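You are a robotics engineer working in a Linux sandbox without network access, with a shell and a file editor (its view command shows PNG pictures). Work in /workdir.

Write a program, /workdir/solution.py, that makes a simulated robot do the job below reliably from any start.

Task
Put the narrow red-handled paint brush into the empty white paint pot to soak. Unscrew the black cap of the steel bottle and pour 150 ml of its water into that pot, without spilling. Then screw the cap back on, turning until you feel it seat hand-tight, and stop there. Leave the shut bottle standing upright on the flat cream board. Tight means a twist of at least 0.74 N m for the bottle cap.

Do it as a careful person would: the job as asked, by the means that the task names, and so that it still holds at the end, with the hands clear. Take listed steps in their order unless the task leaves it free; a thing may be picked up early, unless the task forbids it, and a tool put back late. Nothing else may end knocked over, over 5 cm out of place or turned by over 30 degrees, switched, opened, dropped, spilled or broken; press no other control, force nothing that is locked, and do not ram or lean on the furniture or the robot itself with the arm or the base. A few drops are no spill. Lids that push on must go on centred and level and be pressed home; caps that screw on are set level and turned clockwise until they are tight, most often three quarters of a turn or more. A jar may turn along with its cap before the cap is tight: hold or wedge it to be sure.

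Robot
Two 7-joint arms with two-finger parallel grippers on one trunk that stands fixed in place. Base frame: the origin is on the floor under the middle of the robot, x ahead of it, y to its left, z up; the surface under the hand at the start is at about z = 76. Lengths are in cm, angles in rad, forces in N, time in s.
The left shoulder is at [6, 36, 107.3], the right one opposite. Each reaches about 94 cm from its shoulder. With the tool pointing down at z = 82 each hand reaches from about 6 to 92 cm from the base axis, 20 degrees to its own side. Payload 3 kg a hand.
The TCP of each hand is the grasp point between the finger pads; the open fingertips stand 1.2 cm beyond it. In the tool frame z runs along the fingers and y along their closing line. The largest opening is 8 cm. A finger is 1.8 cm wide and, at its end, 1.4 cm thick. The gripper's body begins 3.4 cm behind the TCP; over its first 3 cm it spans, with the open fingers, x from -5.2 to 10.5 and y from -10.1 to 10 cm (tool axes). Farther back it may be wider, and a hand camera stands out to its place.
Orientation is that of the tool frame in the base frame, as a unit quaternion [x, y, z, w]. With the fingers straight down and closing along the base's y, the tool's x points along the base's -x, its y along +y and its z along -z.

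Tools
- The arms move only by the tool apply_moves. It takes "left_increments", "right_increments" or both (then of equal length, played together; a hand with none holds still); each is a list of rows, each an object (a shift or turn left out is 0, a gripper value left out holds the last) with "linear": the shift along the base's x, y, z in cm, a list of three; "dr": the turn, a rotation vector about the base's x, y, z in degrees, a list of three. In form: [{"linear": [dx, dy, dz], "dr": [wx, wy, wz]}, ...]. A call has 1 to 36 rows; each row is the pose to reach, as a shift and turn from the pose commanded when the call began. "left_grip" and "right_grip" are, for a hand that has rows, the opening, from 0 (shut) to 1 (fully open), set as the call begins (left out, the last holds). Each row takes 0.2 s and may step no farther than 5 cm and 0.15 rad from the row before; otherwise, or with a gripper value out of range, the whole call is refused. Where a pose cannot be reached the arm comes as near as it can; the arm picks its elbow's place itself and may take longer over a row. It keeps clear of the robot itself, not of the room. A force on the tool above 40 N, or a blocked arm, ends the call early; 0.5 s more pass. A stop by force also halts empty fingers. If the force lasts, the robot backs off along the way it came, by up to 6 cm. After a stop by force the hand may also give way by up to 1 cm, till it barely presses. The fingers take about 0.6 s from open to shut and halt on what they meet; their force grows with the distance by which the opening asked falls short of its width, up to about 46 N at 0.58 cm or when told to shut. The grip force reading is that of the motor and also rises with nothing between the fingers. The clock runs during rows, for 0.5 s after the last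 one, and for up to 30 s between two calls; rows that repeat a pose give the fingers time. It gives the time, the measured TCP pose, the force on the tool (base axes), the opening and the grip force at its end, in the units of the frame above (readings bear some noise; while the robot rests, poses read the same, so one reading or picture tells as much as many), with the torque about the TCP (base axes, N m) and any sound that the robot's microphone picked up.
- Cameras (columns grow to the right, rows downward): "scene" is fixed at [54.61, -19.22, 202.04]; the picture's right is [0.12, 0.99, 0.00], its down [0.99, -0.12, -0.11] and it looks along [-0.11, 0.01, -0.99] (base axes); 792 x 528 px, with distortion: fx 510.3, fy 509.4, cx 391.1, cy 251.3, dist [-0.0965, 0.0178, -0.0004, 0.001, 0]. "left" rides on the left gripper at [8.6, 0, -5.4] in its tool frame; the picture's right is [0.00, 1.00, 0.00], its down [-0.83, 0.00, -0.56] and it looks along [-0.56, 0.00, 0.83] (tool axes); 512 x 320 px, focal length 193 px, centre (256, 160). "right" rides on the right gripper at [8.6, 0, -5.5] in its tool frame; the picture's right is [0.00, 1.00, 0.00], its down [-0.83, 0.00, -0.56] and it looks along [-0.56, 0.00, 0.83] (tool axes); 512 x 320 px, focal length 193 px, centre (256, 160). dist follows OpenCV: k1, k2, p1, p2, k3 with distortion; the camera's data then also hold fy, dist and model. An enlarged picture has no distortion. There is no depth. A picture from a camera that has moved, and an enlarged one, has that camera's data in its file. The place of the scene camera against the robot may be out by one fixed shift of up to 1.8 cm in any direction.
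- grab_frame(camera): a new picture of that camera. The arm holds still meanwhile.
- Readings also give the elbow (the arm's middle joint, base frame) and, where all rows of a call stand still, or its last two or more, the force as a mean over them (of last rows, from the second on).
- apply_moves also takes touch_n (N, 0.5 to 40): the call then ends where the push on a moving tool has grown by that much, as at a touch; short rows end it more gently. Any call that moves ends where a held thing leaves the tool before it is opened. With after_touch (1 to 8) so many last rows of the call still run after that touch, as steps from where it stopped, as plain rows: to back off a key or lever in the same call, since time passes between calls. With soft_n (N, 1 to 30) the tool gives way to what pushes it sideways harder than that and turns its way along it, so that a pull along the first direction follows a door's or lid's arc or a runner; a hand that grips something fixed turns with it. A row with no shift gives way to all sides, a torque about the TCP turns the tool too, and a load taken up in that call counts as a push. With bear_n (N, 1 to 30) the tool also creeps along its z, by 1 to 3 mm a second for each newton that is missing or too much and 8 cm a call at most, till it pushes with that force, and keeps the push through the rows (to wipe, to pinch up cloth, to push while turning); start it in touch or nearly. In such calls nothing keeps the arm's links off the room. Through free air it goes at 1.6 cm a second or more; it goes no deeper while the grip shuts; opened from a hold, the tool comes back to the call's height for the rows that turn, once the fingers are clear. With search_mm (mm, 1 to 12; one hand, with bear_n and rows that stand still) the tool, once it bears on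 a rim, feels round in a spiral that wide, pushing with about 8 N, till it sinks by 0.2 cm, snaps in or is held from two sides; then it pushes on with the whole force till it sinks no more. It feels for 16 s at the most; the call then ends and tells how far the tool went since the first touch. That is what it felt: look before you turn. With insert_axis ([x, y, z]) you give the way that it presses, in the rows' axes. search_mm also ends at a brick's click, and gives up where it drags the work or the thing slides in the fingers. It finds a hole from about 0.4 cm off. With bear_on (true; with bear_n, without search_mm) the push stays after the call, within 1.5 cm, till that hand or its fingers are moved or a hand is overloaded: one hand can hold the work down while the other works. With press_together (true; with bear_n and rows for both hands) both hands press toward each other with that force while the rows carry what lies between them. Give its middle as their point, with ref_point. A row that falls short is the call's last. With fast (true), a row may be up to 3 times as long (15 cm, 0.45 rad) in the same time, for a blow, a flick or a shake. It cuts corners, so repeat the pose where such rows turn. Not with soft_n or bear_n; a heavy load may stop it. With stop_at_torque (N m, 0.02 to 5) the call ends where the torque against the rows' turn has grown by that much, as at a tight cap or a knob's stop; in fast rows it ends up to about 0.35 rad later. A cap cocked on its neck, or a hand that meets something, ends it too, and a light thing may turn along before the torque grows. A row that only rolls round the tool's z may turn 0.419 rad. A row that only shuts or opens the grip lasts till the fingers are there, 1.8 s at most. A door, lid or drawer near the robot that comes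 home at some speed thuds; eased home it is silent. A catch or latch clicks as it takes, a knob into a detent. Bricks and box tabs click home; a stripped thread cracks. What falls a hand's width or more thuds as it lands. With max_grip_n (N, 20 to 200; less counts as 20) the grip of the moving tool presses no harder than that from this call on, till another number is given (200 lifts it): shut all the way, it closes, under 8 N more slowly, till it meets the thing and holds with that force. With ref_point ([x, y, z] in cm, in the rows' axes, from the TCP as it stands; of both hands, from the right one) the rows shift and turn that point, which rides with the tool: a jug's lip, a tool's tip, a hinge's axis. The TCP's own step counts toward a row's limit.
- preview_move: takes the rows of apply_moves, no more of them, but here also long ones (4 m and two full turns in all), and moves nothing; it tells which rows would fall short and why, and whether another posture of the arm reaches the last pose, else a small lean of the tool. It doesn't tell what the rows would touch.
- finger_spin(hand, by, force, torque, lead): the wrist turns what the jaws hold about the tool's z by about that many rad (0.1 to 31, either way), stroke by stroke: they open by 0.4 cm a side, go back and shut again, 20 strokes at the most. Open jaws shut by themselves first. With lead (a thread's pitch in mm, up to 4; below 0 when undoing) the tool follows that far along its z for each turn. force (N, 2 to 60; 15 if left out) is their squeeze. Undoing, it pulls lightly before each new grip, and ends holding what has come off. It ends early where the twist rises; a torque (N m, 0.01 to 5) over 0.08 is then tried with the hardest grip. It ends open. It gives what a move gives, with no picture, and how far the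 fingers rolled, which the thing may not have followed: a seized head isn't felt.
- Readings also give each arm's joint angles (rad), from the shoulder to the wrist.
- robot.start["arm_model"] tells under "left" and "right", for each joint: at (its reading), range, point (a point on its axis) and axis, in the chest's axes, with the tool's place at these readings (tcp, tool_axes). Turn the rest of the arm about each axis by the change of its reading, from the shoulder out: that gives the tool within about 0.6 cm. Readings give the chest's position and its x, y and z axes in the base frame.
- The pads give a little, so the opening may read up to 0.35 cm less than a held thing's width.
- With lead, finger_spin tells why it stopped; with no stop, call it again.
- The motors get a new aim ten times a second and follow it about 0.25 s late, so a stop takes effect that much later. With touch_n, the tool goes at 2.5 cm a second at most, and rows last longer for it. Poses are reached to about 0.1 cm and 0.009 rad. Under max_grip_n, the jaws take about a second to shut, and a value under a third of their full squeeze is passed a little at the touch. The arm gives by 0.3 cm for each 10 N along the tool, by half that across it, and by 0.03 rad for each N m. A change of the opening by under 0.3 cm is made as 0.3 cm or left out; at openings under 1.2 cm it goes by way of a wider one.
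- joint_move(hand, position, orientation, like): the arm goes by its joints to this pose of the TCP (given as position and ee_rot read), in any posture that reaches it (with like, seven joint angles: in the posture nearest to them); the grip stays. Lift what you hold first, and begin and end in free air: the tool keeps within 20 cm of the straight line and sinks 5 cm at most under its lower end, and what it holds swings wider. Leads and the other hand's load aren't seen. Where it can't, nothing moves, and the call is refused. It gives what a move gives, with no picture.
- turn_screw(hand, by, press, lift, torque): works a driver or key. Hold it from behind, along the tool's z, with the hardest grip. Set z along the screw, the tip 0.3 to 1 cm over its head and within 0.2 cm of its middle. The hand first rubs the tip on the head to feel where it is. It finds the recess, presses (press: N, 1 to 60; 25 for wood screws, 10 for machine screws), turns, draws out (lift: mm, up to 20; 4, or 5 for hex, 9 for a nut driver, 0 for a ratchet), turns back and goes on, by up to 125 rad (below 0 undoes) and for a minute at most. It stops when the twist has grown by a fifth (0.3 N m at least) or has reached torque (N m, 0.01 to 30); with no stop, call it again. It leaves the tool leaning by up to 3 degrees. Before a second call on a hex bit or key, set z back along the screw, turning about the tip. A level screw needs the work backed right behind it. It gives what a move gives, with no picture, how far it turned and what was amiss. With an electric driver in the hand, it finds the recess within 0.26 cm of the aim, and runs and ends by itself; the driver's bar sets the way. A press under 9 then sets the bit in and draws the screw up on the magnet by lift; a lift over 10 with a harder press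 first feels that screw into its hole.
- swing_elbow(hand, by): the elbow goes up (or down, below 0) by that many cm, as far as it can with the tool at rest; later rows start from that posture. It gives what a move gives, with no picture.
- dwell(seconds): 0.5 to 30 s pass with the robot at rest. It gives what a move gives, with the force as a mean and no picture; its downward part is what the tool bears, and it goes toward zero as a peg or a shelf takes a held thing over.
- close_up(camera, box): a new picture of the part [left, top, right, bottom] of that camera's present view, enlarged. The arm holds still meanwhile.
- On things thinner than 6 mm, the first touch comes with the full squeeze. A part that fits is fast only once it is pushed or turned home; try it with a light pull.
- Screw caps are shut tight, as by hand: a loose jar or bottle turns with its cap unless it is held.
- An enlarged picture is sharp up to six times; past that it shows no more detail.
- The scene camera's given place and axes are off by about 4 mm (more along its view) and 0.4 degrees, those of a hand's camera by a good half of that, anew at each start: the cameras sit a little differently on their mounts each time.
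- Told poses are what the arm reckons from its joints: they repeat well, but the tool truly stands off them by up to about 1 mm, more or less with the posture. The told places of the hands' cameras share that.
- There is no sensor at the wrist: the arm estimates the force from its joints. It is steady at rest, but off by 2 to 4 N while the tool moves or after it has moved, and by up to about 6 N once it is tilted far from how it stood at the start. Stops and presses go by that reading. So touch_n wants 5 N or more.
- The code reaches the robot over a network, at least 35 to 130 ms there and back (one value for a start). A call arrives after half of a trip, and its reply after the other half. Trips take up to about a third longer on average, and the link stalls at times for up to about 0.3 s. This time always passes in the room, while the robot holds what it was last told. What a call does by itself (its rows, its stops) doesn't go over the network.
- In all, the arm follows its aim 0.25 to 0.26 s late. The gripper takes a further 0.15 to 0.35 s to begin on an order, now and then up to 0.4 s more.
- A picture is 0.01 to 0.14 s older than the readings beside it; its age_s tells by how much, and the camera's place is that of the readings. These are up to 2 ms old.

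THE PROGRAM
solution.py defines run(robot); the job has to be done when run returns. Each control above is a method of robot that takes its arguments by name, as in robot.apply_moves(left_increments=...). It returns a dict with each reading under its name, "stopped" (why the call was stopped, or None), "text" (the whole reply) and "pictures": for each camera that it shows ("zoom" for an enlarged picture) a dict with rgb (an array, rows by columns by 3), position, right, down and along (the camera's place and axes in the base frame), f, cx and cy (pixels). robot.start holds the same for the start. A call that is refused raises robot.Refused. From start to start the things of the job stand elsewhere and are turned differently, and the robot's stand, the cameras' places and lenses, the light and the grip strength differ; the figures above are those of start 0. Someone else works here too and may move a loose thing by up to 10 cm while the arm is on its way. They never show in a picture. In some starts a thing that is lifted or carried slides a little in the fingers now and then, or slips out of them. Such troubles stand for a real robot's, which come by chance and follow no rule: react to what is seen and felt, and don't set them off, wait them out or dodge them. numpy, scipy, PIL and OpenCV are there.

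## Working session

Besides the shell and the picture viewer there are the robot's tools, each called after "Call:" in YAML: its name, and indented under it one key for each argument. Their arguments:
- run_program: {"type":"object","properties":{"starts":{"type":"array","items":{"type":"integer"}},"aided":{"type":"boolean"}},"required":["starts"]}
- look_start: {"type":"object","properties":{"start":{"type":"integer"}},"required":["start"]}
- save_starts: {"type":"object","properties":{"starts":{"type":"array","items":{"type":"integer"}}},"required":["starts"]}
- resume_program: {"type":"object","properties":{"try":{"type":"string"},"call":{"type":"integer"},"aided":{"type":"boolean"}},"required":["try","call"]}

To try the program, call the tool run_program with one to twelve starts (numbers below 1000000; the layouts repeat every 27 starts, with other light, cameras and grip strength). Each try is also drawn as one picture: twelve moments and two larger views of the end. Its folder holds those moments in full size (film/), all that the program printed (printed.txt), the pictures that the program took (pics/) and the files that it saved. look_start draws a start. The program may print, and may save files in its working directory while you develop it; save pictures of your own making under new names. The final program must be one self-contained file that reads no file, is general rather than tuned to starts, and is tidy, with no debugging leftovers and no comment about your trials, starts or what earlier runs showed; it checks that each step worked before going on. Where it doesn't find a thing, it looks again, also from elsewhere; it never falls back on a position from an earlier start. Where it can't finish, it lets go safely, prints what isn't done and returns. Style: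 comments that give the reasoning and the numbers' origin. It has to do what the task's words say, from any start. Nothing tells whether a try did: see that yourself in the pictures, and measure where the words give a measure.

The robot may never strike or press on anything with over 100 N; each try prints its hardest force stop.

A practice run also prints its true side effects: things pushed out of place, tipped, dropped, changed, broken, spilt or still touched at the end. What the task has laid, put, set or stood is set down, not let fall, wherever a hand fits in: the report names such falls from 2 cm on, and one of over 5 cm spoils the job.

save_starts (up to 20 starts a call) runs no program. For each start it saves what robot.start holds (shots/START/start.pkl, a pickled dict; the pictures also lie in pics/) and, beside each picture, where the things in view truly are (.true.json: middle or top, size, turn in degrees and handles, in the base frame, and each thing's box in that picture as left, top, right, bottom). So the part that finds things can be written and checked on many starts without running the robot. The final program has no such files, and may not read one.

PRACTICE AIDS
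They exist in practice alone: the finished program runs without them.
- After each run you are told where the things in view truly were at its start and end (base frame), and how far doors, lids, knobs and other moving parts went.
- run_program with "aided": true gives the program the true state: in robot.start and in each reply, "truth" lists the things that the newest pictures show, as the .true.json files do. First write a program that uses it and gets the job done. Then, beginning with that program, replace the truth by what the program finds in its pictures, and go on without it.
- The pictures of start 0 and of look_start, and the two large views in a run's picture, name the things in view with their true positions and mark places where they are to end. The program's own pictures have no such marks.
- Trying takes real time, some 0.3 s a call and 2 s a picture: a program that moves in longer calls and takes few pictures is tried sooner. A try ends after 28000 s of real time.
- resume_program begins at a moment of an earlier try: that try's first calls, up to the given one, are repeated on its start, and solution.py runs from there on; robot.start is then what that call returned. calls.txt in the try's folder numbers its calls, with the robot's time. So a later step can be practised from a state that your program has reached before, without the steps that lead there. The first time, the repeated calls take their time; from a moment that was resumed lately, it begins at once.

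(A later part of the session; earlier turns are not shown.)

```bash
cd /workdir; cat src/60_plan.py src/72_brush.py
```

```text
# ---------------------------------------------------------------------------------- planning

class World:
    """What is known of the table: the job's things as simple solids, the rest as a height map."""

    def __init__(self, shoulders):
        self.columns = [(shoulder, 9, shoulder[2]) for shoulder in shoulders]       # the arms' feet
        self.columns += [(np.array([-12.0, 0, 0]), 8, 250)]                         # the mast
        self.poses = {}                    # (x, y, bearing) of the things that stand on the table
        self.handle = None                 # tip and end of the brush in the pot, from the pot's foot
        self.set_heights(np.full((len(GRID[0]), len(GRID[1])), CAP_TOP))

    def foot(self, thing):
        return on_table(self.poses[thing])

    def set_heights(self, heights):
        solid = GRID[2] - TABLE <= heights[..., None]
        self.room = (ndimage.distance_transform_edt(~solid) * CELL).astype(np.float32)

    def distance(self, points, skip=()):
        """From each point to the nearest thing that is not named in skip."""
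        cells = (points - [axis[0] for axis in GRID]) / CELL
        room = ndimage.map_coordinates(self.room, np.moveaxis(cells, -1, 0), order=1, mode="nearest")
        for column, radius, top in self.columns:
            room = np.minimum(room, cylinder_distance(points, column, radius, top))
        for thing, radius, height in (("pot", POT_RIM, POT_HEIGHT), ("bottle", 3.5, CAP_TOP)):
            if thing in self.poses and thing not in skip:
                room = np.minimum(room, cylinder_distance(points, self.foot(thing), radius, TABLE + height))
        if self.handle is not None:
            room = np.minimum(room, segment_distance(points - self.foot("pot"), *self.handle) - 1.3)
        return room

    def free_spots(self, radius, skip):
        """Places with so much bare cloth all round them. They lie no nearer to the table's front
        than the pot, the board or the bottle does, as the cloth hangs over that edge."""
        nearest = min(self.poses[thing][0] for thing in ("pot", "board", "bottle"))
        spots = mesh(np.arange(nearest, 90, 4), np.arange(-40, 41, 4), [TABLE])
        over = spots[:, None] + np.vstack([circle(8) * radius / 2, circle(16) * radius]) + 3 * UP
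        on_board = np.abs((spots - self.foot("board")) @ turn(UP, self.poses["board"][2]))[:, :2]
        return spots[(self.distance(over, skip).min(1) > 2.5) & (on_board > BOARD_HALF + radius).any(1)]


class Planner:
    """Plays motions of one hand through on the models, many alternatives at a time.

    A path is a list of poses joined by straight legs. Each gets a penalty: infinite where it is
    out of reach or hits something, else growing as joint stops and obstacles come near."""

    def __init__(self, hand, world, skip=(), hull=None, other=None, margin=1.0):
        self.hand, self.arm, self.world, self.skip, self.margin = hand, hand.arm, world, skip, margin
        self.hull = hand.hull() if hull is None else hull
        self.other = hand.other.bulk() if other is None else other

    def clearance(self, joints):
        arm = self.arm
        places, tools = arm.poses(joints)
        points = np.concatenate([places[:, None] + self.hull @ np.swapaxes(tools, 1, 2),
                                 arm.balls(joints)], 1)
        radii = np.append(np.zeros(len(self.hull)), arm.radii + 0.5)
        fore = np.append(np.ones(len(self.hull), bool), arm.links >= 5)
        free = np.append(np.ones(len(self.hull), bool), arm.links > 1)
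        room = self.world.distance(points[:, free], self.skip) - radii[free]
        own = points[:, len(self.hull):][:, arm.links == 1]
        body = norm(points[:, fore, None] - own[:, None]).min(2) - 7.5 - radii[fore]
        room = np.minimum(room.min(1), body.min(1))
        centres, sizes = self.other
        if len(sizes):
            squares = ((points ** 2).sum(2)[..., None] + (centres ** 2).sum(1) - 2 * points @ centres.T)
            gaps = np.sqrt(np.maximum(squares, 0)) - sizes - radii[:, None]
            # The robot's own guard wants more room between the arms' links than this job has
            # between the two grippers.
            gaps[:, len(self.hull):] -= 2.0
            room = np.minimum(room, gaps.min((1, 2)))
        return room

    def follow(self, starts, paths):
        """Joints at the end of each path, and its penalty, when begun from the joints given."""
        joints = np.array(np.broadcast_to(starts, (len(paths), 7)))
        places = np.array([[p for p, _ in path] for path in paths])
        tools = np.array([[r for _, r in path] for path in paths])
        slack, room = np.full(len(paths), 9.0), np.full(len(paths), 99.0)
        place, tool = self.arm.poses(joints)
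        for leg in range(places.shape[1]):
            live = np.flatnonzero((slack > 0.05) & (room > self.margin))
            if not len(live):
                break
            shift, spin = places[:, leg] - place, np.zeros((len(paths), 3))
            spin[live] = turn_between(tool[live], tools[live, leg])
            count = int(np.ceil(max(norm(shift[live]).max() / 4, norm(spin).max() / 0.22, 1e-6)))
            for t in np.arange(1, count + 1) / count:
                turned = Rotation.from_rotvec(t * spin[live]).as_matrix() @ tool[live]
                joints[live], error = self.arm.solve((place + t * shift)[live], turned, joints[live], 3)
                near = np.where(error < 0.01, self.arm.slack(joints[live]), 0)
                slack[live] = np.minimum(slack[live], near)
                room[live] = np.minimum(room[live], self.clearance(joints[live]))
                live = live[(slack[live] > 0.05) & (room[live] > self.margin)]
                if not len(live):
                    break
            place, tool = places[:, leg], tools[:, leg]
        penalty = 4 * np.maximum(0.35 - slack, 0) + 0.4 * np.maximum(self.margin + 2.5 - room, 0)
        return joints, np.where((slack > 0.05) & (room > self.margin), penalty, np.inf)

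    def enter(self, paths, costs=0.0, seeds=16, most=40):
        """Ways to go along the paths from any posture, the best first, as tuples of
        (cost, index of the path, joints at its start, joints at its end)."""
        arm, random = self.arm, np.random.default_rng(0)
        index = np.repeat(np.arange(len(paths)), seeds)
        places = np.array([path[0][0] for path in paths])[index]
        tools = np.array([path[0][1] for path in paths])[index]
        # Guesses with the elbow up and the arm turned toward the place, and the present posture.
        joints = random.uniform([-0.5, -0.3, -0.7, 1.4, -2.2, 0.4, -3.2],
                                [0.5, 0.8, 0.7, 2.5, 2.2, 1.9, 1.7], (len(index), 7))
        joints[:, 0] -= arm.side * bearing(places - arm.shoulder) + 0.8 * joints[:, 2]
        joints[::seeds] = self.hand.joints
        near = norm(places - arm.shoulder) < 96
        if not near.any():
            return []
        joints, error = arm.solve(places[near], tools[near], joints[near], 18)
        good = (error < 0.01) & (arm.slack(joints) > 0.05)
        index, joints = index[near][good], joints[good]
        _, distinct = np.unique(np.column_stack([index, np.round(joints / 0.5)]), axis=0,
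                                return_index=True)
        index, joints = index[distinct], joints[distinct]
        if not len(index):
            return []
        ends, penalty = self.follow(joints, [paths[i] for i in index])
        # Twisted upper arms sweep wide, and long ways through joint space take time.
        penalty += (np.broadcast_to(costs, len(paths))[index] + 0.25 * joints[:, 2] ** 2
                    + 0.06 * norm(joints - self.hand.joints))
        order = [k for k in np.argsort(penalty)[:most] if np.isfinite(penalty[k])]
        return [(penalty[k], index[k], joints[k], ends[k]) for k in order]

    def route(self, goal, attempt):
        """Postures that lead to the goal on free straight legs through joint space, or None."""
        start, random = self.hand.joints, np.random.default_rng(attempt)
        ends = self.clearance(np.array([start, goal]))
        t = np.linspace(0, 1, 17)[1:-1]
        # Near its ends a way need not be freer than the ends themselves are.
        need = np.minimum(4.0, np.minimum(ends[0] - 0.3 + 8 * t, ends[1] - 0.3 + 8 * (1 - t)))

        def free(corners):
            lengths = np.cumsum([0, *norm(np.diff(corners, axis=0))])
            dense = np.linspace(0, 1, int(lengths[-1] / 0.1) + 3)[1:-1]
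            way = np.array([np.interp(dense * lengths[-1], lengths, c) for c in corners.T]).T
            return (self.clearance(way) > np.interp(dense, t, need)).all()

        if not attempt and free(np.array([start, goal])):
            return [goal]
        lift = np.array([0, -0.45, 0, -0.2, 0, 0.5, 0])          # raises the hand
        for spread in np.linspace(0.1, 1.0, 250):
            vias = start + np.outer([0.15, 0.85], goal - start) + random.uniform(0, 2 * spread) * lift
            vias += spread * (random.normal(0, 0.5, 7) + random.normal(0, 0.2, (2, 7)))
            vias = np.clip(vias, self.arm.low + 0.1, self.arm.high - 0.1)
            if free(np.vstack([start, vias, goal])):
                return [*vias, goal]
        return None

    def travel(self, goal):
        """Really go to a posture. Tells whether the arm got there."""
        for attempt in range(4):
            route = self.route(goal, attempt)
            if route is not None and all(self.hand.swing_to(posture) for posture in route):
                return True
        return False


# --------------------------------------------------------------------------------- the brush

BRUSH = mesh(np.linspace(-BRUSH_HALF, BRUSH_HALF, 9), [-1.3, 1.3], [0.6])
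# Grips as (place along the brush, lean of the tool toward the handle's end, camera's bearing).
# Only the last 5 cm of the handle stay outside the pot. The camera meets the table at 0.37 rad.
SOAK_GRIPS = [(-8.5, lean, camera) for lean in (0.3, 0.15, 0.0, -0.15) for camera in (0.0, np.pi)]
SHIFT_GRIPS = [(place, lean, camera) for place in (-7.0, 0.0, 3.5) for lean in (-0.3, 0.0, 0.3)
               for camera in (0.0, np.pi)]


def grip_on_brush(grip):
    """The tool's pose in the brush's frame, with the fingertips 0.3 cm above the table."""
    place, lean, camera = grip
    return np.array([place, 0, 0.75 + 0.5 * abs(lean)]), turn([0, 1, 0], -lean) @ downward(camera)


def holding_brush(middle, axes, grip):
    place, tool = grip_on_brush(grip)
    return middle + axes @ place, axes @ tool


def pick_path(pose, grip):
    place, tool = holding_brush(on_table(pose, BRUSH_LEVEL), turn(UP, pose[2]), grip)
    return [(place + height * UP, tool) for height in (11, 5, 0)]


def soak_path(pot, side, grip):
    """Straight down, already leaning toward side as it will rest: at 52 degrees with its tip
    3.6 cm off the middle, the brush ends 0.4 cm from both the floor and the rim."""
    axes = turn(UP, side + np.pi) @ turn([0, 1, 0], np.radians(52))
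    tip = pot - 3.6 * heading(side) + (POT_FLOOR + 0.6) * UP
    place, tool = holding_brush(tip - BRUSH_HALF * axes[:, 0], axes, grip)
    return [(place + offset, tool) for offset in (15 * UP, 2 * UP, 0, -7 * tool[:, 2] + 2 * UP)]


def best_per_path(ways):
    best = {}
    for way in ways:
        best.setdefault(way[1], way)
    return best


class BrushWork:
    """Stands the brush in the pot, bristles down."""

    def __init__(self, bench):
        self.bench, self.world = bench, bench.world

    def planner(self, hand):
        return Planner(hand, self.world, hull=hand.hull(5.0, NOTHING), margin=0.5)

    def picks(self, hand, pose, grips):
        paths = [pick_path(pose, grip) for grip in grips]
        return best_per_path(self.planner(hand).enter(paths, most=500))

    def soaks(self, hand, grip):
        """The handle is best left pointing away from the right arm, which will bring the bottle."""
        pot, sides = self.world.foot("pot"), np.arange(12) * np.pi / 6
        costs = 0.5 * np.abs(wrap(sides - bearing(pot - self.bench.right.arm.shoulder)))
        ways = self.planner(hand).enter([soak_path(pot, side, grip) for side in sides], costs, seeds=8)
        return [(cost, sides[index], joints) for cost, index, joints, _ in ways]

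    def plan(self, pose):
        """(hand, grip, posture to begin from) to take the brush as it lies right into the pot."""
        options = []
        for hand in self.bench.hands:
            for index, (cost, _, joints, _) in self.picks(hand, pose, SOAK_GRIPS).items():
                grip = SOAK_GRIPS[index]
                options += [(cost + more, hand, grip, joints) for more, _, _ in self.soaks(hand, grip)[:1]]
        return min(options, key=lambda option: option[0])[1:] if options else None

    def pick(self, hand, grip, joints):
        """Look twice on the way down, since the brush may have been moved meanwhile."""
        if not Planner(hand, self.world).travel(joints):
            return False
        hand.grip(5.0)
        for stage in (1, 2):
            if self.bench.locate("brush", hand) > 2.5:
                hand.shift(6 * (stage - 1) * UP)
                return False
            path = pick_path(self.world.poses["brush"], grip)
            hand.glide((path[stage][0] + (stage - 1) * UP, path[stage][1]), step=2.0)
        hand.glide(path[2], step=0.3, touch_n=8.0)
        held = 1.0 < hand.grip(0.0) < 3.0
        if held:
            place, tool = grip_on_brush(grip)
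            hand.load = (BRUSH - place) @ tool
            held = hand.glide(path[1], path[0], step=2.0) and hand.width > 1.0
        if not held:
            hand.release(5.0)
            hand.glide(path[0])
        return held

    def put_in(self, hand, grip):
        for _ in range(4):
            way = next((way for way in self.soaks(hand, grip)[:3] if hand.width > 1.0
                        and Planner(hand, self.world).travel(way[2])), None)
            if way is None or hand.width < 1.0:
                return False
            if self.bench.locate("pot", hand) > 2.0:
                continue
            above, near, inside, away = soak_path(self.world.foot("pot"), way[1], grip)
            if hand.glide(above) and hand.glide(near, step=0.5, touch_n=6.0):
                hand.feel(inside[0] - near[0])
                hand.release(4.5)
                hand.glide(away, (away[0] + 8 * UP, away[1]), step=1.5)
                return True
            hand.glide(above)
        return False

    def lay_down(self, hand, grip, poses):
        """Lay the held brush at the first of these poses that it can be brought to."""
        for pose in poses:
            path = pick_path(pose, grip)
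            ways = self.planner(hand).enter([path])
            if ways and Planner(hand, self.world).travel(ways[0][2]):
                hand.glide((path[2][0] + 2 * UP, path[2][1]), step=1.5)
                hand.feel(-2 * UP)
                hand.release(5.0)
                hand.glide(path[0])
                self.world.poses["brush"] = pose
                return True
        return False

    def resting_poses(self, hand):
        """Free places for the brush, those first that lie at an easy reach."""
        spots = self.world.free_spots(6.0, ())
        spots = spots[np.argsort(np.abs(norm((spots - hand.arm.shoulder)[:, :2]) - 55))[:12]]
        poses = [spot * FLAT + angle * UP for spot in spots for angle in np.arange(8) * np.pi / 4]
        return [pose for pose in poses if self.world.distance(laid(BRUSH + 3 * UP, pose)).min() > 3]

    def bring_nearer(self):
        """The handle's end is out of reach: take the brush wherever it can be, and lay it better."""
        options = [(way[0], hand, SHIFT_GRIPS[index], way[2]) for hand in self.bench.hands
                   for index, way in self.picks(hand, self.world.poses["brush"], SHIFT_GRIPS).items()]
        if not options:
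            raise GiveUp("the brush is out of reach")
        _, hand, grip, joints = min(options, key=lambda option: option[0])
        if self.pick(hand, grip, joints):
            good = (pose for pose in self.resting_poses(hand)
                    if self.picks(hand, pose, [grip]) and self.plan(pose))
            self.lay_down(hand, grip, good)

    def stands_in_pot(self):
        bench = self.bench
        views = [bench.left.look(), bench.right.look(), bench.scene()]
        pose, score = find("pot", views, self.world.poses["pot"])
        if score > SURE["pot"]:
            self.world.poses["pot"] = pose
        ends, score = find_leaning_brush(views, self.world.foot("pot"))
        self.world.handle = ends - self.world.foot("pot") if score > 0.55 else None
        return self.world.handle is not None

    def run(self):
        for _ in range(8):
            plan = self.plan(self.world.poses["brush"])
            if plan is None:
                self.bring_nearer()
            elif self.pick(*plan):
                hand, grip, _ = plan
                if not self.put_in(hand, grip) and hand.width > 1.0:
                    self.lay_down(hand, grip, self.resting_poses(hand))
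            for hand in self.bench.hands:
                if len(hand.load) and hand.width > 1.0:
                    raise GiveUp("no place for the brush can be reached")
                hand.release()
                self.bench.park(hand)
            if self.stands_in_pot():
                del self.world.poses["brush"]
                return
            self.bench.survey(["brush", "pot", "bottle"])
        raise GiveUp("the brush does not stay in the pot")
```

```bash
cd /workdir; for s in 5 6; do echo == $s; awk '/STATE poured/{f=1} f' runs/021_start$s/log.txt | awk '/dump/{g=1} g' | grep -v ' pic ' | sed -e 's/ q \[[^]]*\]//' | cut -c1-230 | head -60; done
```

```text
== 5
dump 0.23336295335100374 [46.22 -2.42 76.  ]
#158 apply t195.7 R707 r [56.04, -11.14, 102.09] F [-1.4, -0.1, -1.9] M [-0.03, 0.06, -0.31] w 6.42 
    held bottle [ 2.87 -0.1   0.13] tilt 122 58
#159 dwell t199.2 R722 r [56.05, -11.14, 102.15] F [-1.1, 0.3, -1.7] M [-0.01, 0.09, -0.32] w 6.42 {'seconds': 3.0}
    held bottle [ 2.91 -0.02  0.21] tilt 122 58
#160 apply t206.2 R765 r [69.66, 1.18, 87.79] F [-1.1, 0.1, -1.0] M [0.1, 0.13, -0.23] w 6.41 
    held bottle [2.81 0.03 0.18] tilt 0 0
#161 apply t209.6 R780 r [49.42, -14.3, 87.57] F [0.2, 0.9, -3.0] M [0.07, 0.18, -0.17] w 6.42 
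    held bottle [2.93 0.04 0.2 ] tilt 0 0
#162 apply t214.1 R792 r [49.41, -14.3, 85.09] F [-0.2, -0.4, -3.2] M [0.09, 0.02, -0.24] w 6.42 {'touch_n': 6.0} !! stopped in row 20 (right hand): the force on the tool changed by as much as was asked; the commanded pose now lie
    held bottle [2.91 0.05 0.19] tilt 1 0
  <set_down 0.0s True
down True [0.01 0.   0.09]
#163 apply t215.5 R801 r [49.42, -14.3, 85.05] F [0.3, -0.7, -0.6] M [0.11, 0.01, -0.27] w 7.42 {'right_grip': 0.9199999999999999}
    held bottle [ 2.85  0.49 -0.03] tilt 0 0
#164 apply t216.3 R803 r [49.43, -14.3, 84.94] F [-0.3, 0.6, 0.5] M [0.11, 0.11, -0.33] w 7.42 
    held bottle [ 2.96  0.49 -0.02] tilt 0 0
#165 apply t218.2 R808 r [49.4, -14.27, 84.96] F [-1.3, 0.1, -0.6] M [0.06, 0.14, -0.34] w 6.45 {'right_grip': 0.0}
    held bottle [ 2.94 -0.01 -0.02] tilt 0 0
STATE back 165
#166 joint t220.3 R815 l [48.7, 11.31, 118.47] F [0.6, 0.3, 1.2] M [0.0, -0.02, -0.18] w 4.9 
    held le cap [-0.81 -0.05 -0.58] tilt 31 28
#167 joint t222.9 R822 l [49.56, -14.02, 108.22] F [1.5, -1.2, 0.7] M [0.14, 0.26, 0.03] w 4.9 
    held le cap [-0.76  0.02 -0.58] tilt 3 0
mouth (array([ 49.28, -14.43,  99.96]), np.float64(0.7916666666666666)) [ 49.44 -13.87  75.96]
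#170 apply t224.5 R834 l [49.58, -13.94, 102.38] F [0.7, -2.3, 0.6] M [0.29, 0.12, -0.04] w 4.9 
    held le cap [-0.77  0.05 -0.52] tilt 3 0
#171 apply t226.8 R840 l [49.6, -13.97, 101.57] F [0.4, -1.9, 2.1] M [0.23, -0.02, 0.01] w 4.9 {'touch_n': 6.0} !! stopped in row 9 (left hand): the force on the tool changed by as much as was asked; the commanded pose now lies on
    held le cap [-0.8   0.07 -0.53] tilt 3 0
cap seat [0.04 0.06 1.27]
#172 apply t234.6 R867 l [49.61, -13.98, 101.58] F [2.1, -0.2, 4.6] M [0.05, 0.06, -0.04] w 4.9 {'bear_n': 6.0, 'stop_at_torque': 0.3}
#173 apply t242.4 R890 l [49.56, -14.06, 101.56] F [1.7, -2.2, 7.2] M [0.13, 0.3, -0.07] w 4.9 {'bear_n': 6.0, 'stop_at_torque': 0.3}
#174 apply t244.6 R900 l [49.53, -13.93, 101.55] F [1.2, -1.9, 5.8] M [0.18, 0.18, -0.03] w 4.9 {'bear_n': 6.0, 'stop_at_torque': 0.3}
#175 apply t246.6 R905 l [49.57, -13.93, 101.56] F [0.8, -1.0, 0.5] M [0.18, 0.18, -0.05] w 7.99 {'left_grip': 1.0}
#176 apply t247.6 R907 l [49.64, -13.99, 103.77] F [1.0, -0.9, -0.3] M [0.1, 0.16, -0.18] w 7.99 
#177 apply t249.8 R913 l [49.64, -13.9, 103.79] F [1.1, 0.0, 1.5] M [0.11, 0.17, -0.17] w 7.99 
#178 apply t250.9 R916 l [49.64, -13.94, 101.32] F [1.3, -0.7, 0.8] M [0.07, 0.21, -0.12] w 7.99 
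#179 apply t252.9 R921 l [49.63, -13.95, 101.31] F [1.4, -0.6, 0.7] M [0.05, 0.2, -0.11] w 0.0 {'left_grip': 0.0}
#180 apply t264.7 R954 l [49.58, -14.06, 99.08] F [-0.7, -3.6, 7.2] M [0.2, 0.26, 0.03] w 0.0 {'bear_n': 6.0, 'stop_at_torque': 0.3}
#181 dwell t265.9 R959 l [49.58, -14.06, 99.08] F [-0.8, -3.5, 7.2] M [0.21, 0.27, 0.05] w 0.0 {'seconds': 0.6}
tighten 1 -4.557665808846233 0.05 -0.47
#182 apply t266.7 R961 l [49.61, -14.08, 99.08] F [-1.6, -3.0, 7.1] M [0.16, 0.17, 0.12] w 0.0 
#183 dwell t267.9 R964 l [49.55, -14.03, 99.08] F [-0.6, -3.6, 7.4] M [0.22, 0.17, 0.09] w 0.0 {'seconds': 0.6}
tighten 1 -4.5735926270637695 0.09 -0.5
#184 apply t268.6 R966 l [49.59, -14.05, 99.08] F [-1.7, -2.9, 7.4] M [0.18, 0.17, 0.07] w 0.0 
#185 dwell t269.8 R969 l [49.59, -14.05, 99.08] F [-1.6, -3.1, 7.1] M [0.19, 0.14, 0.1] w 0.0 {'seconds': 0.6}
tighten 1 -4.585734076435761 0.1 -0.55
#186 apply t270.6 R971 l [49.6, -14.05, 99.09] F [-1.6, -2.6, 7.1] M [0.1, 0.21, 0.1] w 0.0 
#187 dwell t271.8 R973 l [49.6, -14.05, 99.09] F [-1.4, -2.6, 7.2] M [0.12, 0.22, 0.08] w 0.0 {'seconds': 0.6}
tighten 1 -4.601844916436823 0.08 -0.55
#188 apply t272.6 R974 l [49.61, -14.05, 99.09] F [-1.5, -2.7, 6.8] M [0.16, 0.22, 0.06] w 0.0 
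#189 dwell t273.8 R977 l [49.62, -14.05, 99.09] F [-1.5, -2.6, 6.7] M [0.14, 0.21, 0.06] w 0.0 {'seconds': 0.6}
tighten 1 -4.615977362891314 0.06 -0.54
#190 apply t274.5 R979 l [49.6, -14.05, 99.09] F [-1.3, -2.8, 6.6] M [0.12, 0.2, 0.0] w 0.0 
#191 dwell t275.7 R982 l [49.6, -14.05, 99.09] F [-1.4, -2.4, 7.1] M [0.11, 0.23, 0.0] w 0.0 {'seconds': 0.6}
tighten 1 -4.632125650124947 0.0 -0.51
#192 apply t276.5 R983 l [49.59, -14.07, 99.09] F [-1.3, -2.4, 7.1] M [0.19, 0.2, 0.0] w 0.0 
#193 dwell t277.7 R986 l [49.59, -14.07, 99.09] F [-1.4, -2.4, 7.0] M [0.18, 0.18, 0.0] w 0.0 {'seconds': 0.6}
tighten 1 -4.648245931710359 0.0 -0.51
#194 apply t278.5 R988 l [49.58, -14.09, 99.09] F [-0.9, -2.4, 7.0] M [0.18, 0.25, 0.03] w 0.0 
== 6
dump 0.09536067223580283 [55.47 -2.35 76.  ]
#153 apply t200.6 R670 r [65.34, -11.12, 102.13] F [0.0, -0.6, -1.0] M [-0.1, 0.48, -0.14] w 6.4 
    held bottle [1.83 0.04 0.26] tilt 122 58
#154 dwell t204.2 R701 r [65.33, -11.12, 102.13] F [-0.1, -0.7, -0.9] M [-0.22, 0.41, -0.16] w 6.4 {'seconds': 3.0}
    held bottle [1.83 0.04 0.27] tilt 122 58
#155 apply t211.2 R737 r [87.73, -8.76, 87.81] F [-1.7, -2.5, -0.9] M [-0.07, 0.44, -0.3] w 6.4 
    held bottle [1.29 0.1  0.15] tilt 0 0
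#156 apply t214.2 R759 r [64.56, -13.79, 87.62] F [-1.6, -1.3, -2.2] M [0.04, 0.43, -0.34] w 6.4 
    held bottle [1.28 0.01 0.19] tilt 0 0
#157 apply t216.7 R767 r [64.54, -13.79, 86.65] F [-1.2, -1.8, -1.9] M [-0.13, 0.52, -0.36] w 6.4 {'touch_n': 6.0} !! stopped in row 9 (right hand): the force on the tool changed by as much as was asked; the commanded pose now lie
    held bottle [1.25 0.02 0.19] tilt 0 0
  <set_down 0.0s True
down True [-0.01 -0.08  1.65]
#158 apply t218.3 R772 r [64.54, -13.79, 86.66] F [-1.5, -1.2, 0.3] M [-0.11, 0.38, -0.41] w 7.41 {'right_grip': 0.9199999999999999}
    held bottle [1.24 0.02 0.19] tilt 0 0
#159 apply t219.3 R774 r [64.54, -13.66, 84.96] F [-1.0, -2.0, -0.1] M [-0.22, 0.41, -0.3] w 7.41 
    held bottle [2.94 0.04 0.08] tilt 0 0
#160 apply t220.9 R777 r [64.53, -13.67, 84.95] F [-0.9, -1.8, -0.2] M [0.06, 0.44, -0.19] w 6.42 {'right_grip': 0.0}
    held bottle [2.95 0.06 0.1 ] tilt 0 0
STATE back 160
#161 joint t223.2 R785 l [66.12, 9.03, 120.97] F [-0.4, 0.4, 0.9] M [-0.06, 0.03, -0.02] w 4.94 
    held le cap [ 0.16 -0.05 -0.62] tilt 7 7
#162 joint t224.8 R796 l [64.61, -13.38, 108.4] F [1.7, 0.7, 0.9] M [-0.1, 0.3, -0.11] w 4.94 
    held le cap [ 0.14 -0.03 -0.6 ] tilt 0 0
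mouth (array([ 64.48, -13.62,  99.78]), np.float64(0.8333333333333334)) [ 64.62 -13.31  75.95]
#165 apply t226.8 R812 l [64.62, -13.39, 102.34] F [1.2, 0.6, 1.5] M [-0.09, 0.14, -0.03] w 4.94 
    held le cap [ 0.14 -0.04 -0.56] tilt 0 0
#166 apply t229.2 R819 l [64.63, -13.33, 101.51] F [0.3, -0.2, 1.7] M [0.02, 0.08, -0.02] w 4.94 {'touch_n': 6.0} !! stopped in row 9 (left hand): the force on the tool changed by as much as was asked; the commanded pose now lies 
    held le cap [ 0.11 -0.08 -0.59] tilt 0 0
cap seat [0.02 0.09 1.24]
#167 apply t237.0 R847 l [64.66, -13.35, 101.49] F [-1.3, 1.6, 6.7] M [-0.19, -0.07, -0.04] w 4.94 {'bear_n': 6.0, 'stop_at_torque': 0.3}
#168 apply t244.8 R883 l [64.68, -13.28, 101.48] F [0.4, 2.3, 7.0] M [-0.1, 0.13, -0.1] w 4.94 {'bear_n': 6.0, 'stop_at_torque': 0.3}
#169 apply t247.0 R892 l [64.72, -13.35, 101.5] F [2.4, -0.6, 5.0] M [-0.18, 0.11, 0.11] w 4.94 {'bear_n': 6.0, 'stop_at_torque': 0.3}
#170 apply t250.0 R901 l [64.7, -13.33, 101.4] F [1.7, 0.4, 1.2] M [-0.09, 0.18, -0.05] w 8.0 {'left_grip': 1.0} !! heard: thud
#171 apply t251.0 R909 l [64.45, -13.48, 103.61] F [0.7, 1.7, 0.9] M [-0.28, 0.16, -0.14] w 8.0 
#172 apply t253.2 R916 l [64.47, -13.44, 103.61] F [-0.6, 0.4, 2.2] M [-0.04, 0.1, -0.14] w 8.0 
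#173 apply t254.4 R919 l [64.45, -13.4, 101.13] F [0.7, 0.9, 1.6] M [-0.15, 0.23, -0.04] w 8.0 
#174 apply t256.2 R923 l [64.47, -13.46, 101.15] F [0.2, -0.1, 0.5] M [-0.06, 0.2, -0.09] w 0.0 {'left_grip': 0.0}
#175 apply t266.4 R954 l [64.53, -13.49, 99.06] F [2.9, -1.9, 5.4] M [-0.03, 0.29, 0.0] w 0.0 {'bear_n': 6.0, 'stop_at_torque': 0.3}
#176 dwell t267.6 R964 l [64.53, -13.5, 99.06] F [3.0, -1.9, 5.5] M [-0.04, 0.3, 0.0] w 0.0 {'seconds': 0.6}
tighten 1 -10.842448433401715 0.0 -0.37
#177 apply t268.4 R966 l [64.5, -13.54, 99.06] F [2.6, -1.5, 5.2] M [-0.11, 0.22, -0.06] w 0.0 
#178 dwell t269.6 R969 l [64.51, -13.53, 99.06] F [2.4, -1.3, 5.3] M [-0.1, 0.18, -0.05] w 0.0 {'seconds': 0.6}
tighten 1 -10.855848617047318 -0.05 -0.32
#179 apply t270.4 R971 l [64.49, -13.51, 99.06] F [2.2, -1.1, 4.2] M [-0.01, 0.2, -0.02] w 0.0 
#180 dwell t271.6 R973 l [64.49, -13.51, 99.06] F [2.3, -1.2, 4.0] M [-0.02, 0.2, -0.02] w 0.0 {'seconds': 0.6}
tighten 1 -10.868431912066626 -0.02 -0.36
#181 apply t272.5 R975 l [64.52, -13.48, 99.06] F [2.2, -1.2, 4.6] M [-0.16, 0.09, -0.01] w 0.0 
#182 dwell t273.7 R978 l [64.52, -13.48, 99.06] F [2.2, -1.5, 4.8] M [-0.14, 0.15, 0.01] w 0.0 {'seconds': 0.6}
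tighten 1 -10.885501252227574 0.01 -0.38
#183 apply t274.6 R980 l [64.49, -13.52, 99.06] F [2.1, -0.9, 5.5] M [-0.07, 0.27, 0.05] w 0.0 
#184 dwell t275.8 R983 l [64.5, -13.51, 99.06] F [2.0, -0.8, 5.5] M [-0.1, 0.24, 0.05] w 0.0 {'seconds': 0.6}
tighten 1 -10.898905198802074 0.05 -0.4
#185 apply t276.6 R985 l [64.49, -13.54, 99.05] F [4.3, -1.9, 5.7] M [0.04, 0.36, -0.03] w 0.0 
#186 dwell t277.8 R987 l [64.49, -13.53, 99.05] F [4.0, -1.8, 6.0] M [0.06, 0.38, -0.04] w 0.0 {'seconds': 0.6}
tighten 1 -10.91673147695575 -0.04 -0.43
#187 apply t278.6 R989 l [64.5, -13.53, 99.04] F [3.0, -0.4, 6.0] M [-0.19, 0.21, -0.02] w 0.0 
#188 dwell t279.8 R992 l [64.52, -13.51, 99.04] F [2.6, -0.2, 5.8] M [-0.19, 0.18, -0.04] w 0.0 {'seconds': 0.6}
tighten 1 -10.929356201456129 -0.04 -0.54
#189 apply t280.6 R994 l [64.5, -13.54, 99.04] F [2.4, 0.1, 5.3] M [-0.29, 0.21, -0.02] w 0.0 
```

```bash
cd /workdir; cat dev/slides.py; python3 dev/slides.py runs/021_start* ; for s in 0 1 5 6; do echo == $s; grep -n "le cap\|^mouth\|^cap " runs/021_start$s/log.txt | cut -c1-200 | awk 'NR<=14'; done
```

```text
import sys,re,numpy as np
for f in sys.argv[1:]:
    last={}; out=[]; cur=''
    for l in open(f+'/log.txt'):
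        if l.startswith('#'): cur=' '.join(l.split()[:5])
        m=re.match(r'\s+held (.{6}) \[(.*)\] tilt (\S+) (\d+)',l)
        if m:
            k=(m[1],cur[-1]); v=np.array(m[2].split(),float); dt=float(m[3])-float(m[4])
            if k not in last or np.abs(v-last[k]).max()>0.22: out.append(f'   {cur} {m[1]} {v} tilt {m[3]}/{m[4]}'); last[k]=v
    print(f); print('\n'.join(out[:14]))
runs/021_start0
   #18 apply t26.2 R50 r  brush [-8.23  0.02 -0.57] tilt 0/9
   #77 apply t139.7 R300 l le cap [-0.56 -0.01 -0.67] tilt 0/0
   #87 apply t154.2 R345 r bottle [2.83 0.01 0.44] tilt 50/50
runs/021_start1
   #16 apply t24.4 R47 r  brush [-2.45 -0.04  0.78] tilt 0/0
   #43 apply t63.9 R129 l  brush [-8.93  0.01  0.61] tilt 0/0
   #98 apply t169.0 R348 l le cap [-0.61  0.01 -0.61] tilt 0/0
   #107 apply t184.3 R394 r bottle [2.83 0.   0.68] tilt 50/50
runs/021_start5
   #15 apply t22.9 R47 l  brush [-8.5   0.05  0.79] tilt 0/0
   #71 apply t128.6 R307 l le cap [ 0.65  0.02 -0.72] tilt 0/0
   #77 joint t136.0 R330 l le cap [ 0.31 -0.04 -0.56] tilt 39/38
   #81 apply t142.0 R353 r bottle [2.8  0.02 0.16] tilt 50/50
   #146 joint t179.1 R626 l le cap [-0.07 -0.04 -0.56] tilt 38/38
   #151 joint t183.1 R645 l le cap [-0.72 -0.04 -0.5 ] tilt 13/12
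   #163 apply t215.5 R801 r bottle [ 2.85  0.49 -0.03] tilt 0/0
   #165 apply t218.2 R808 r bottle [ 2.94 -0.01 -0.02] tilt 0/0
   #248 apply t340.9 R1148 r bottle [2.94 0.05 0.23] tilt 4/1
   #248 apply t340.9 R1148 r le cap [ 4.11 -2.28 -7.17] tilt 127/1
runs/021_start6
   #16 apply t24.3 R46 l  brush [-8.92  0.07  0.65] tilt 0/0
   #75 apply t134.5 R313 l le cap [ 0.72 -0.03 -0.56] tilt 0/0
   #80 joint t140.8 R334 l le cap [ 0.24 -0.01 -0.62] tilt 59/38
   #85 apply t147.7 R355 r bottle [2.37 0.07 0.23] tilt 50/50
   #153 apply t200.6 R670 r bottle [1.83 0.04 0.26] tilt 122/58
   #155 apply t211.2 R737 r bottle [1.29 0.1  0.15] tilt 0/0
   #159 apply t219.3 R774 r bottle [2.94 0.04 0.08] tilt 0/0
   #249 apply t351.8 R1200 r bottle [2.62 0.27 3.7 ] tilt 31/1
== 0
85:cap [ 31.45 -15.42  76.04] (array([ 31.34, -15.4 ,  76.04]), array([ 31.36, -15.42,  76.04])) (np.float64(0.6555555555555556), np.float64(0.8111111111111111)) 155.0 2.211658477783203 {'name': 'stee
114:    held le cap [-0.56 -0.01 -0.67] tilt 0 0
117:mouth (array([ 31.41, -15.47,  99.84]), np.float64(0.9375)) [ 31.35 -15.41  76.04]
120:    held le cap [-0.52 -0.03 -0.65] tilt 2 3
122:    held le cap [-0.52 -0.08 -0.64] tilt 15 15
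124:    held le cap [-0.53  0.   -0.63] tilt 34 34
126:    held le cap [-0.51  0.02 -0.67] tilt 50 39
266:    held le cap [-0.53  0.02 -0.65] tilt 38 38
272:    held le cap [-0.56 -0.06 -0.69] tilt 30 31
274:    held le cap [-0.51 -0.03 -0.65] tilt 23 23
276:    held le cap [-0.55 -0.01 -0.71] tilt 15 15
278:    held le cap [-0.5   0.03 -0.61] tilt 10 10
284:    held le cap [-0.5  -0.02 -0.65] tilt 16 16
286:    held le cap [-0.55 -0.04 -0.64] tilt 29 29
== 1
128:cap [ 40.24 -16.9   76.09] (array([ 40.32, -16.55,  76.09]), array([ 40.08, -16.86,  76.09])) (np.float64(0.6444444444444445), np.float64(0.8666666666666667)) 235.00000000000003 1.8540121714274092
155:    held le cap [-0.61  0.01 -0.61] tilt 0 0
158:mouth (array([ 40.12, -16.76,  99.73]), np.float64(0.9166666666666666)) [ 40.2  -16.71  76.09]
161:    held le cap [-0.64 -0.04 -0.7 ] tilt 14 15
163:    held le cap [-0.53 -0.01 -0.65] tilt 31 31
165:    held le cap [-0.51 -0.06 -0.7 ] tilt 49 40
285:    held le cap [-0.6  -0.08 -0.68] tilt 38 38
291:    held le cap [-0.52 -0.06 -0.61] tilt 31 31
293:    held le cap [-0.54 -0.01 -0.62] tilt 24 24
295:    held le cap [-0.51 -0.06 -0.62] tilt 16 16
297:    held le cap [-0.53 -0.07 -0.62] tilt 10 10
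303:    held le cap [-0.52 -0.06 -0.63] tilt 6 5
305:    held le cap [-0.54 -0.01 -0.63] tilt 1 1
307:    held le cap [-0.54  0.03 -0.66] tilt 4 4
== 5
81:cap [ 49.49 -13.88  76.05] (array([ 49.62, -13.95,  76.05]), array([ 49.49, -14.11,  76.05])) (np.float64(0.7333333333333333), np.float64(0.8)) 70.0 1.3332846959431968 {'name': 'steel bottle', 'cen
108:    held le cap [ 0.65  0.02 -0.72] tilt 0 0
111:mouth (array([ 49.45, -14.22,  99.9 ]), np.float64(0.8333333333333334)) [ 49.56 -14.03  76.05]
114:    held le cap [ 0.65  0.02 -0.72] tilt 9 9
116:    held le cap [ 0.61 -0.03 -0.68] tilt 24 23
118:    held le cap [ 0.56 -0.06 -0.76] tilt 38 37
120:    held le cap [ 0.31 -0.04 -0.56] tilt 39 38
248:    held le cap [ 0.31 -0.02 -0.56] tilt 41 40
250:    held le cap [ 0.32  0.02 -0.55] tilt 38 38
256:    held le cap [-0.07 -0.04 -0.56] tilt 38 38
258:    held le cap [-0.06 -0.04 -0.57] tilt 38 38
264:    held le cap [-0.72 -0.04 -0.5 ] tilt 13 12
266:    held le cap [-0.7   0.01 -0.55] tilt 9 10
272:    held le cap [-0.71  0.02 -0.53] tilt 3 3
== 6
83:cap [ 64.56 -13.46  76.02] (array([ 64.51, -13.28,  76.02]), array([ 64.72, -13.55,  76.02])) (np.float64(0.8666666666666667), np.float64(0.8555555555555555)) 310.0 2.773527145385742 {'name': 'stee
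112:    held le cap [ 0.72 -0.03 -0.56] tilt 0 0
115:mouth (array([ 64.5 , -13.5 ,  99.78]), np.float64(0.8333333333333334)) [ 64.61 -13.42  76.02]
118:    held le cap [ 0.7  -0.04 -0.63] tilt 17 17
120:    held le cap [ 0.69 -0.02 -0.63] tilt 46 46
122:    held le cap [ 0.24 -0.01 -0.62] tilt 59 38
124:    held le cap [ 0.12 -0.   -0.62] tilt 51 39
244:    held le cap [ 0.18 -0.05 -0.63] tilt 52 52
246:    held le cap [ 0.23  0.   -0.56] tilt 36 36
248:    held le cap [ 0.19 -0.03 -0.55] tilt 10 10
254:    held le cap [ 0.17 -0.03 -0.58] tilt 16 16
256:    held le cap [ 0.17 -0.   -0.55] tilt 38 38
262:    held le cap [ 0.09 -0.02 -0.59] tilt 13 13
284:    held le cap [ 0.16 -0.05 -0.62] tilt 7 7
```

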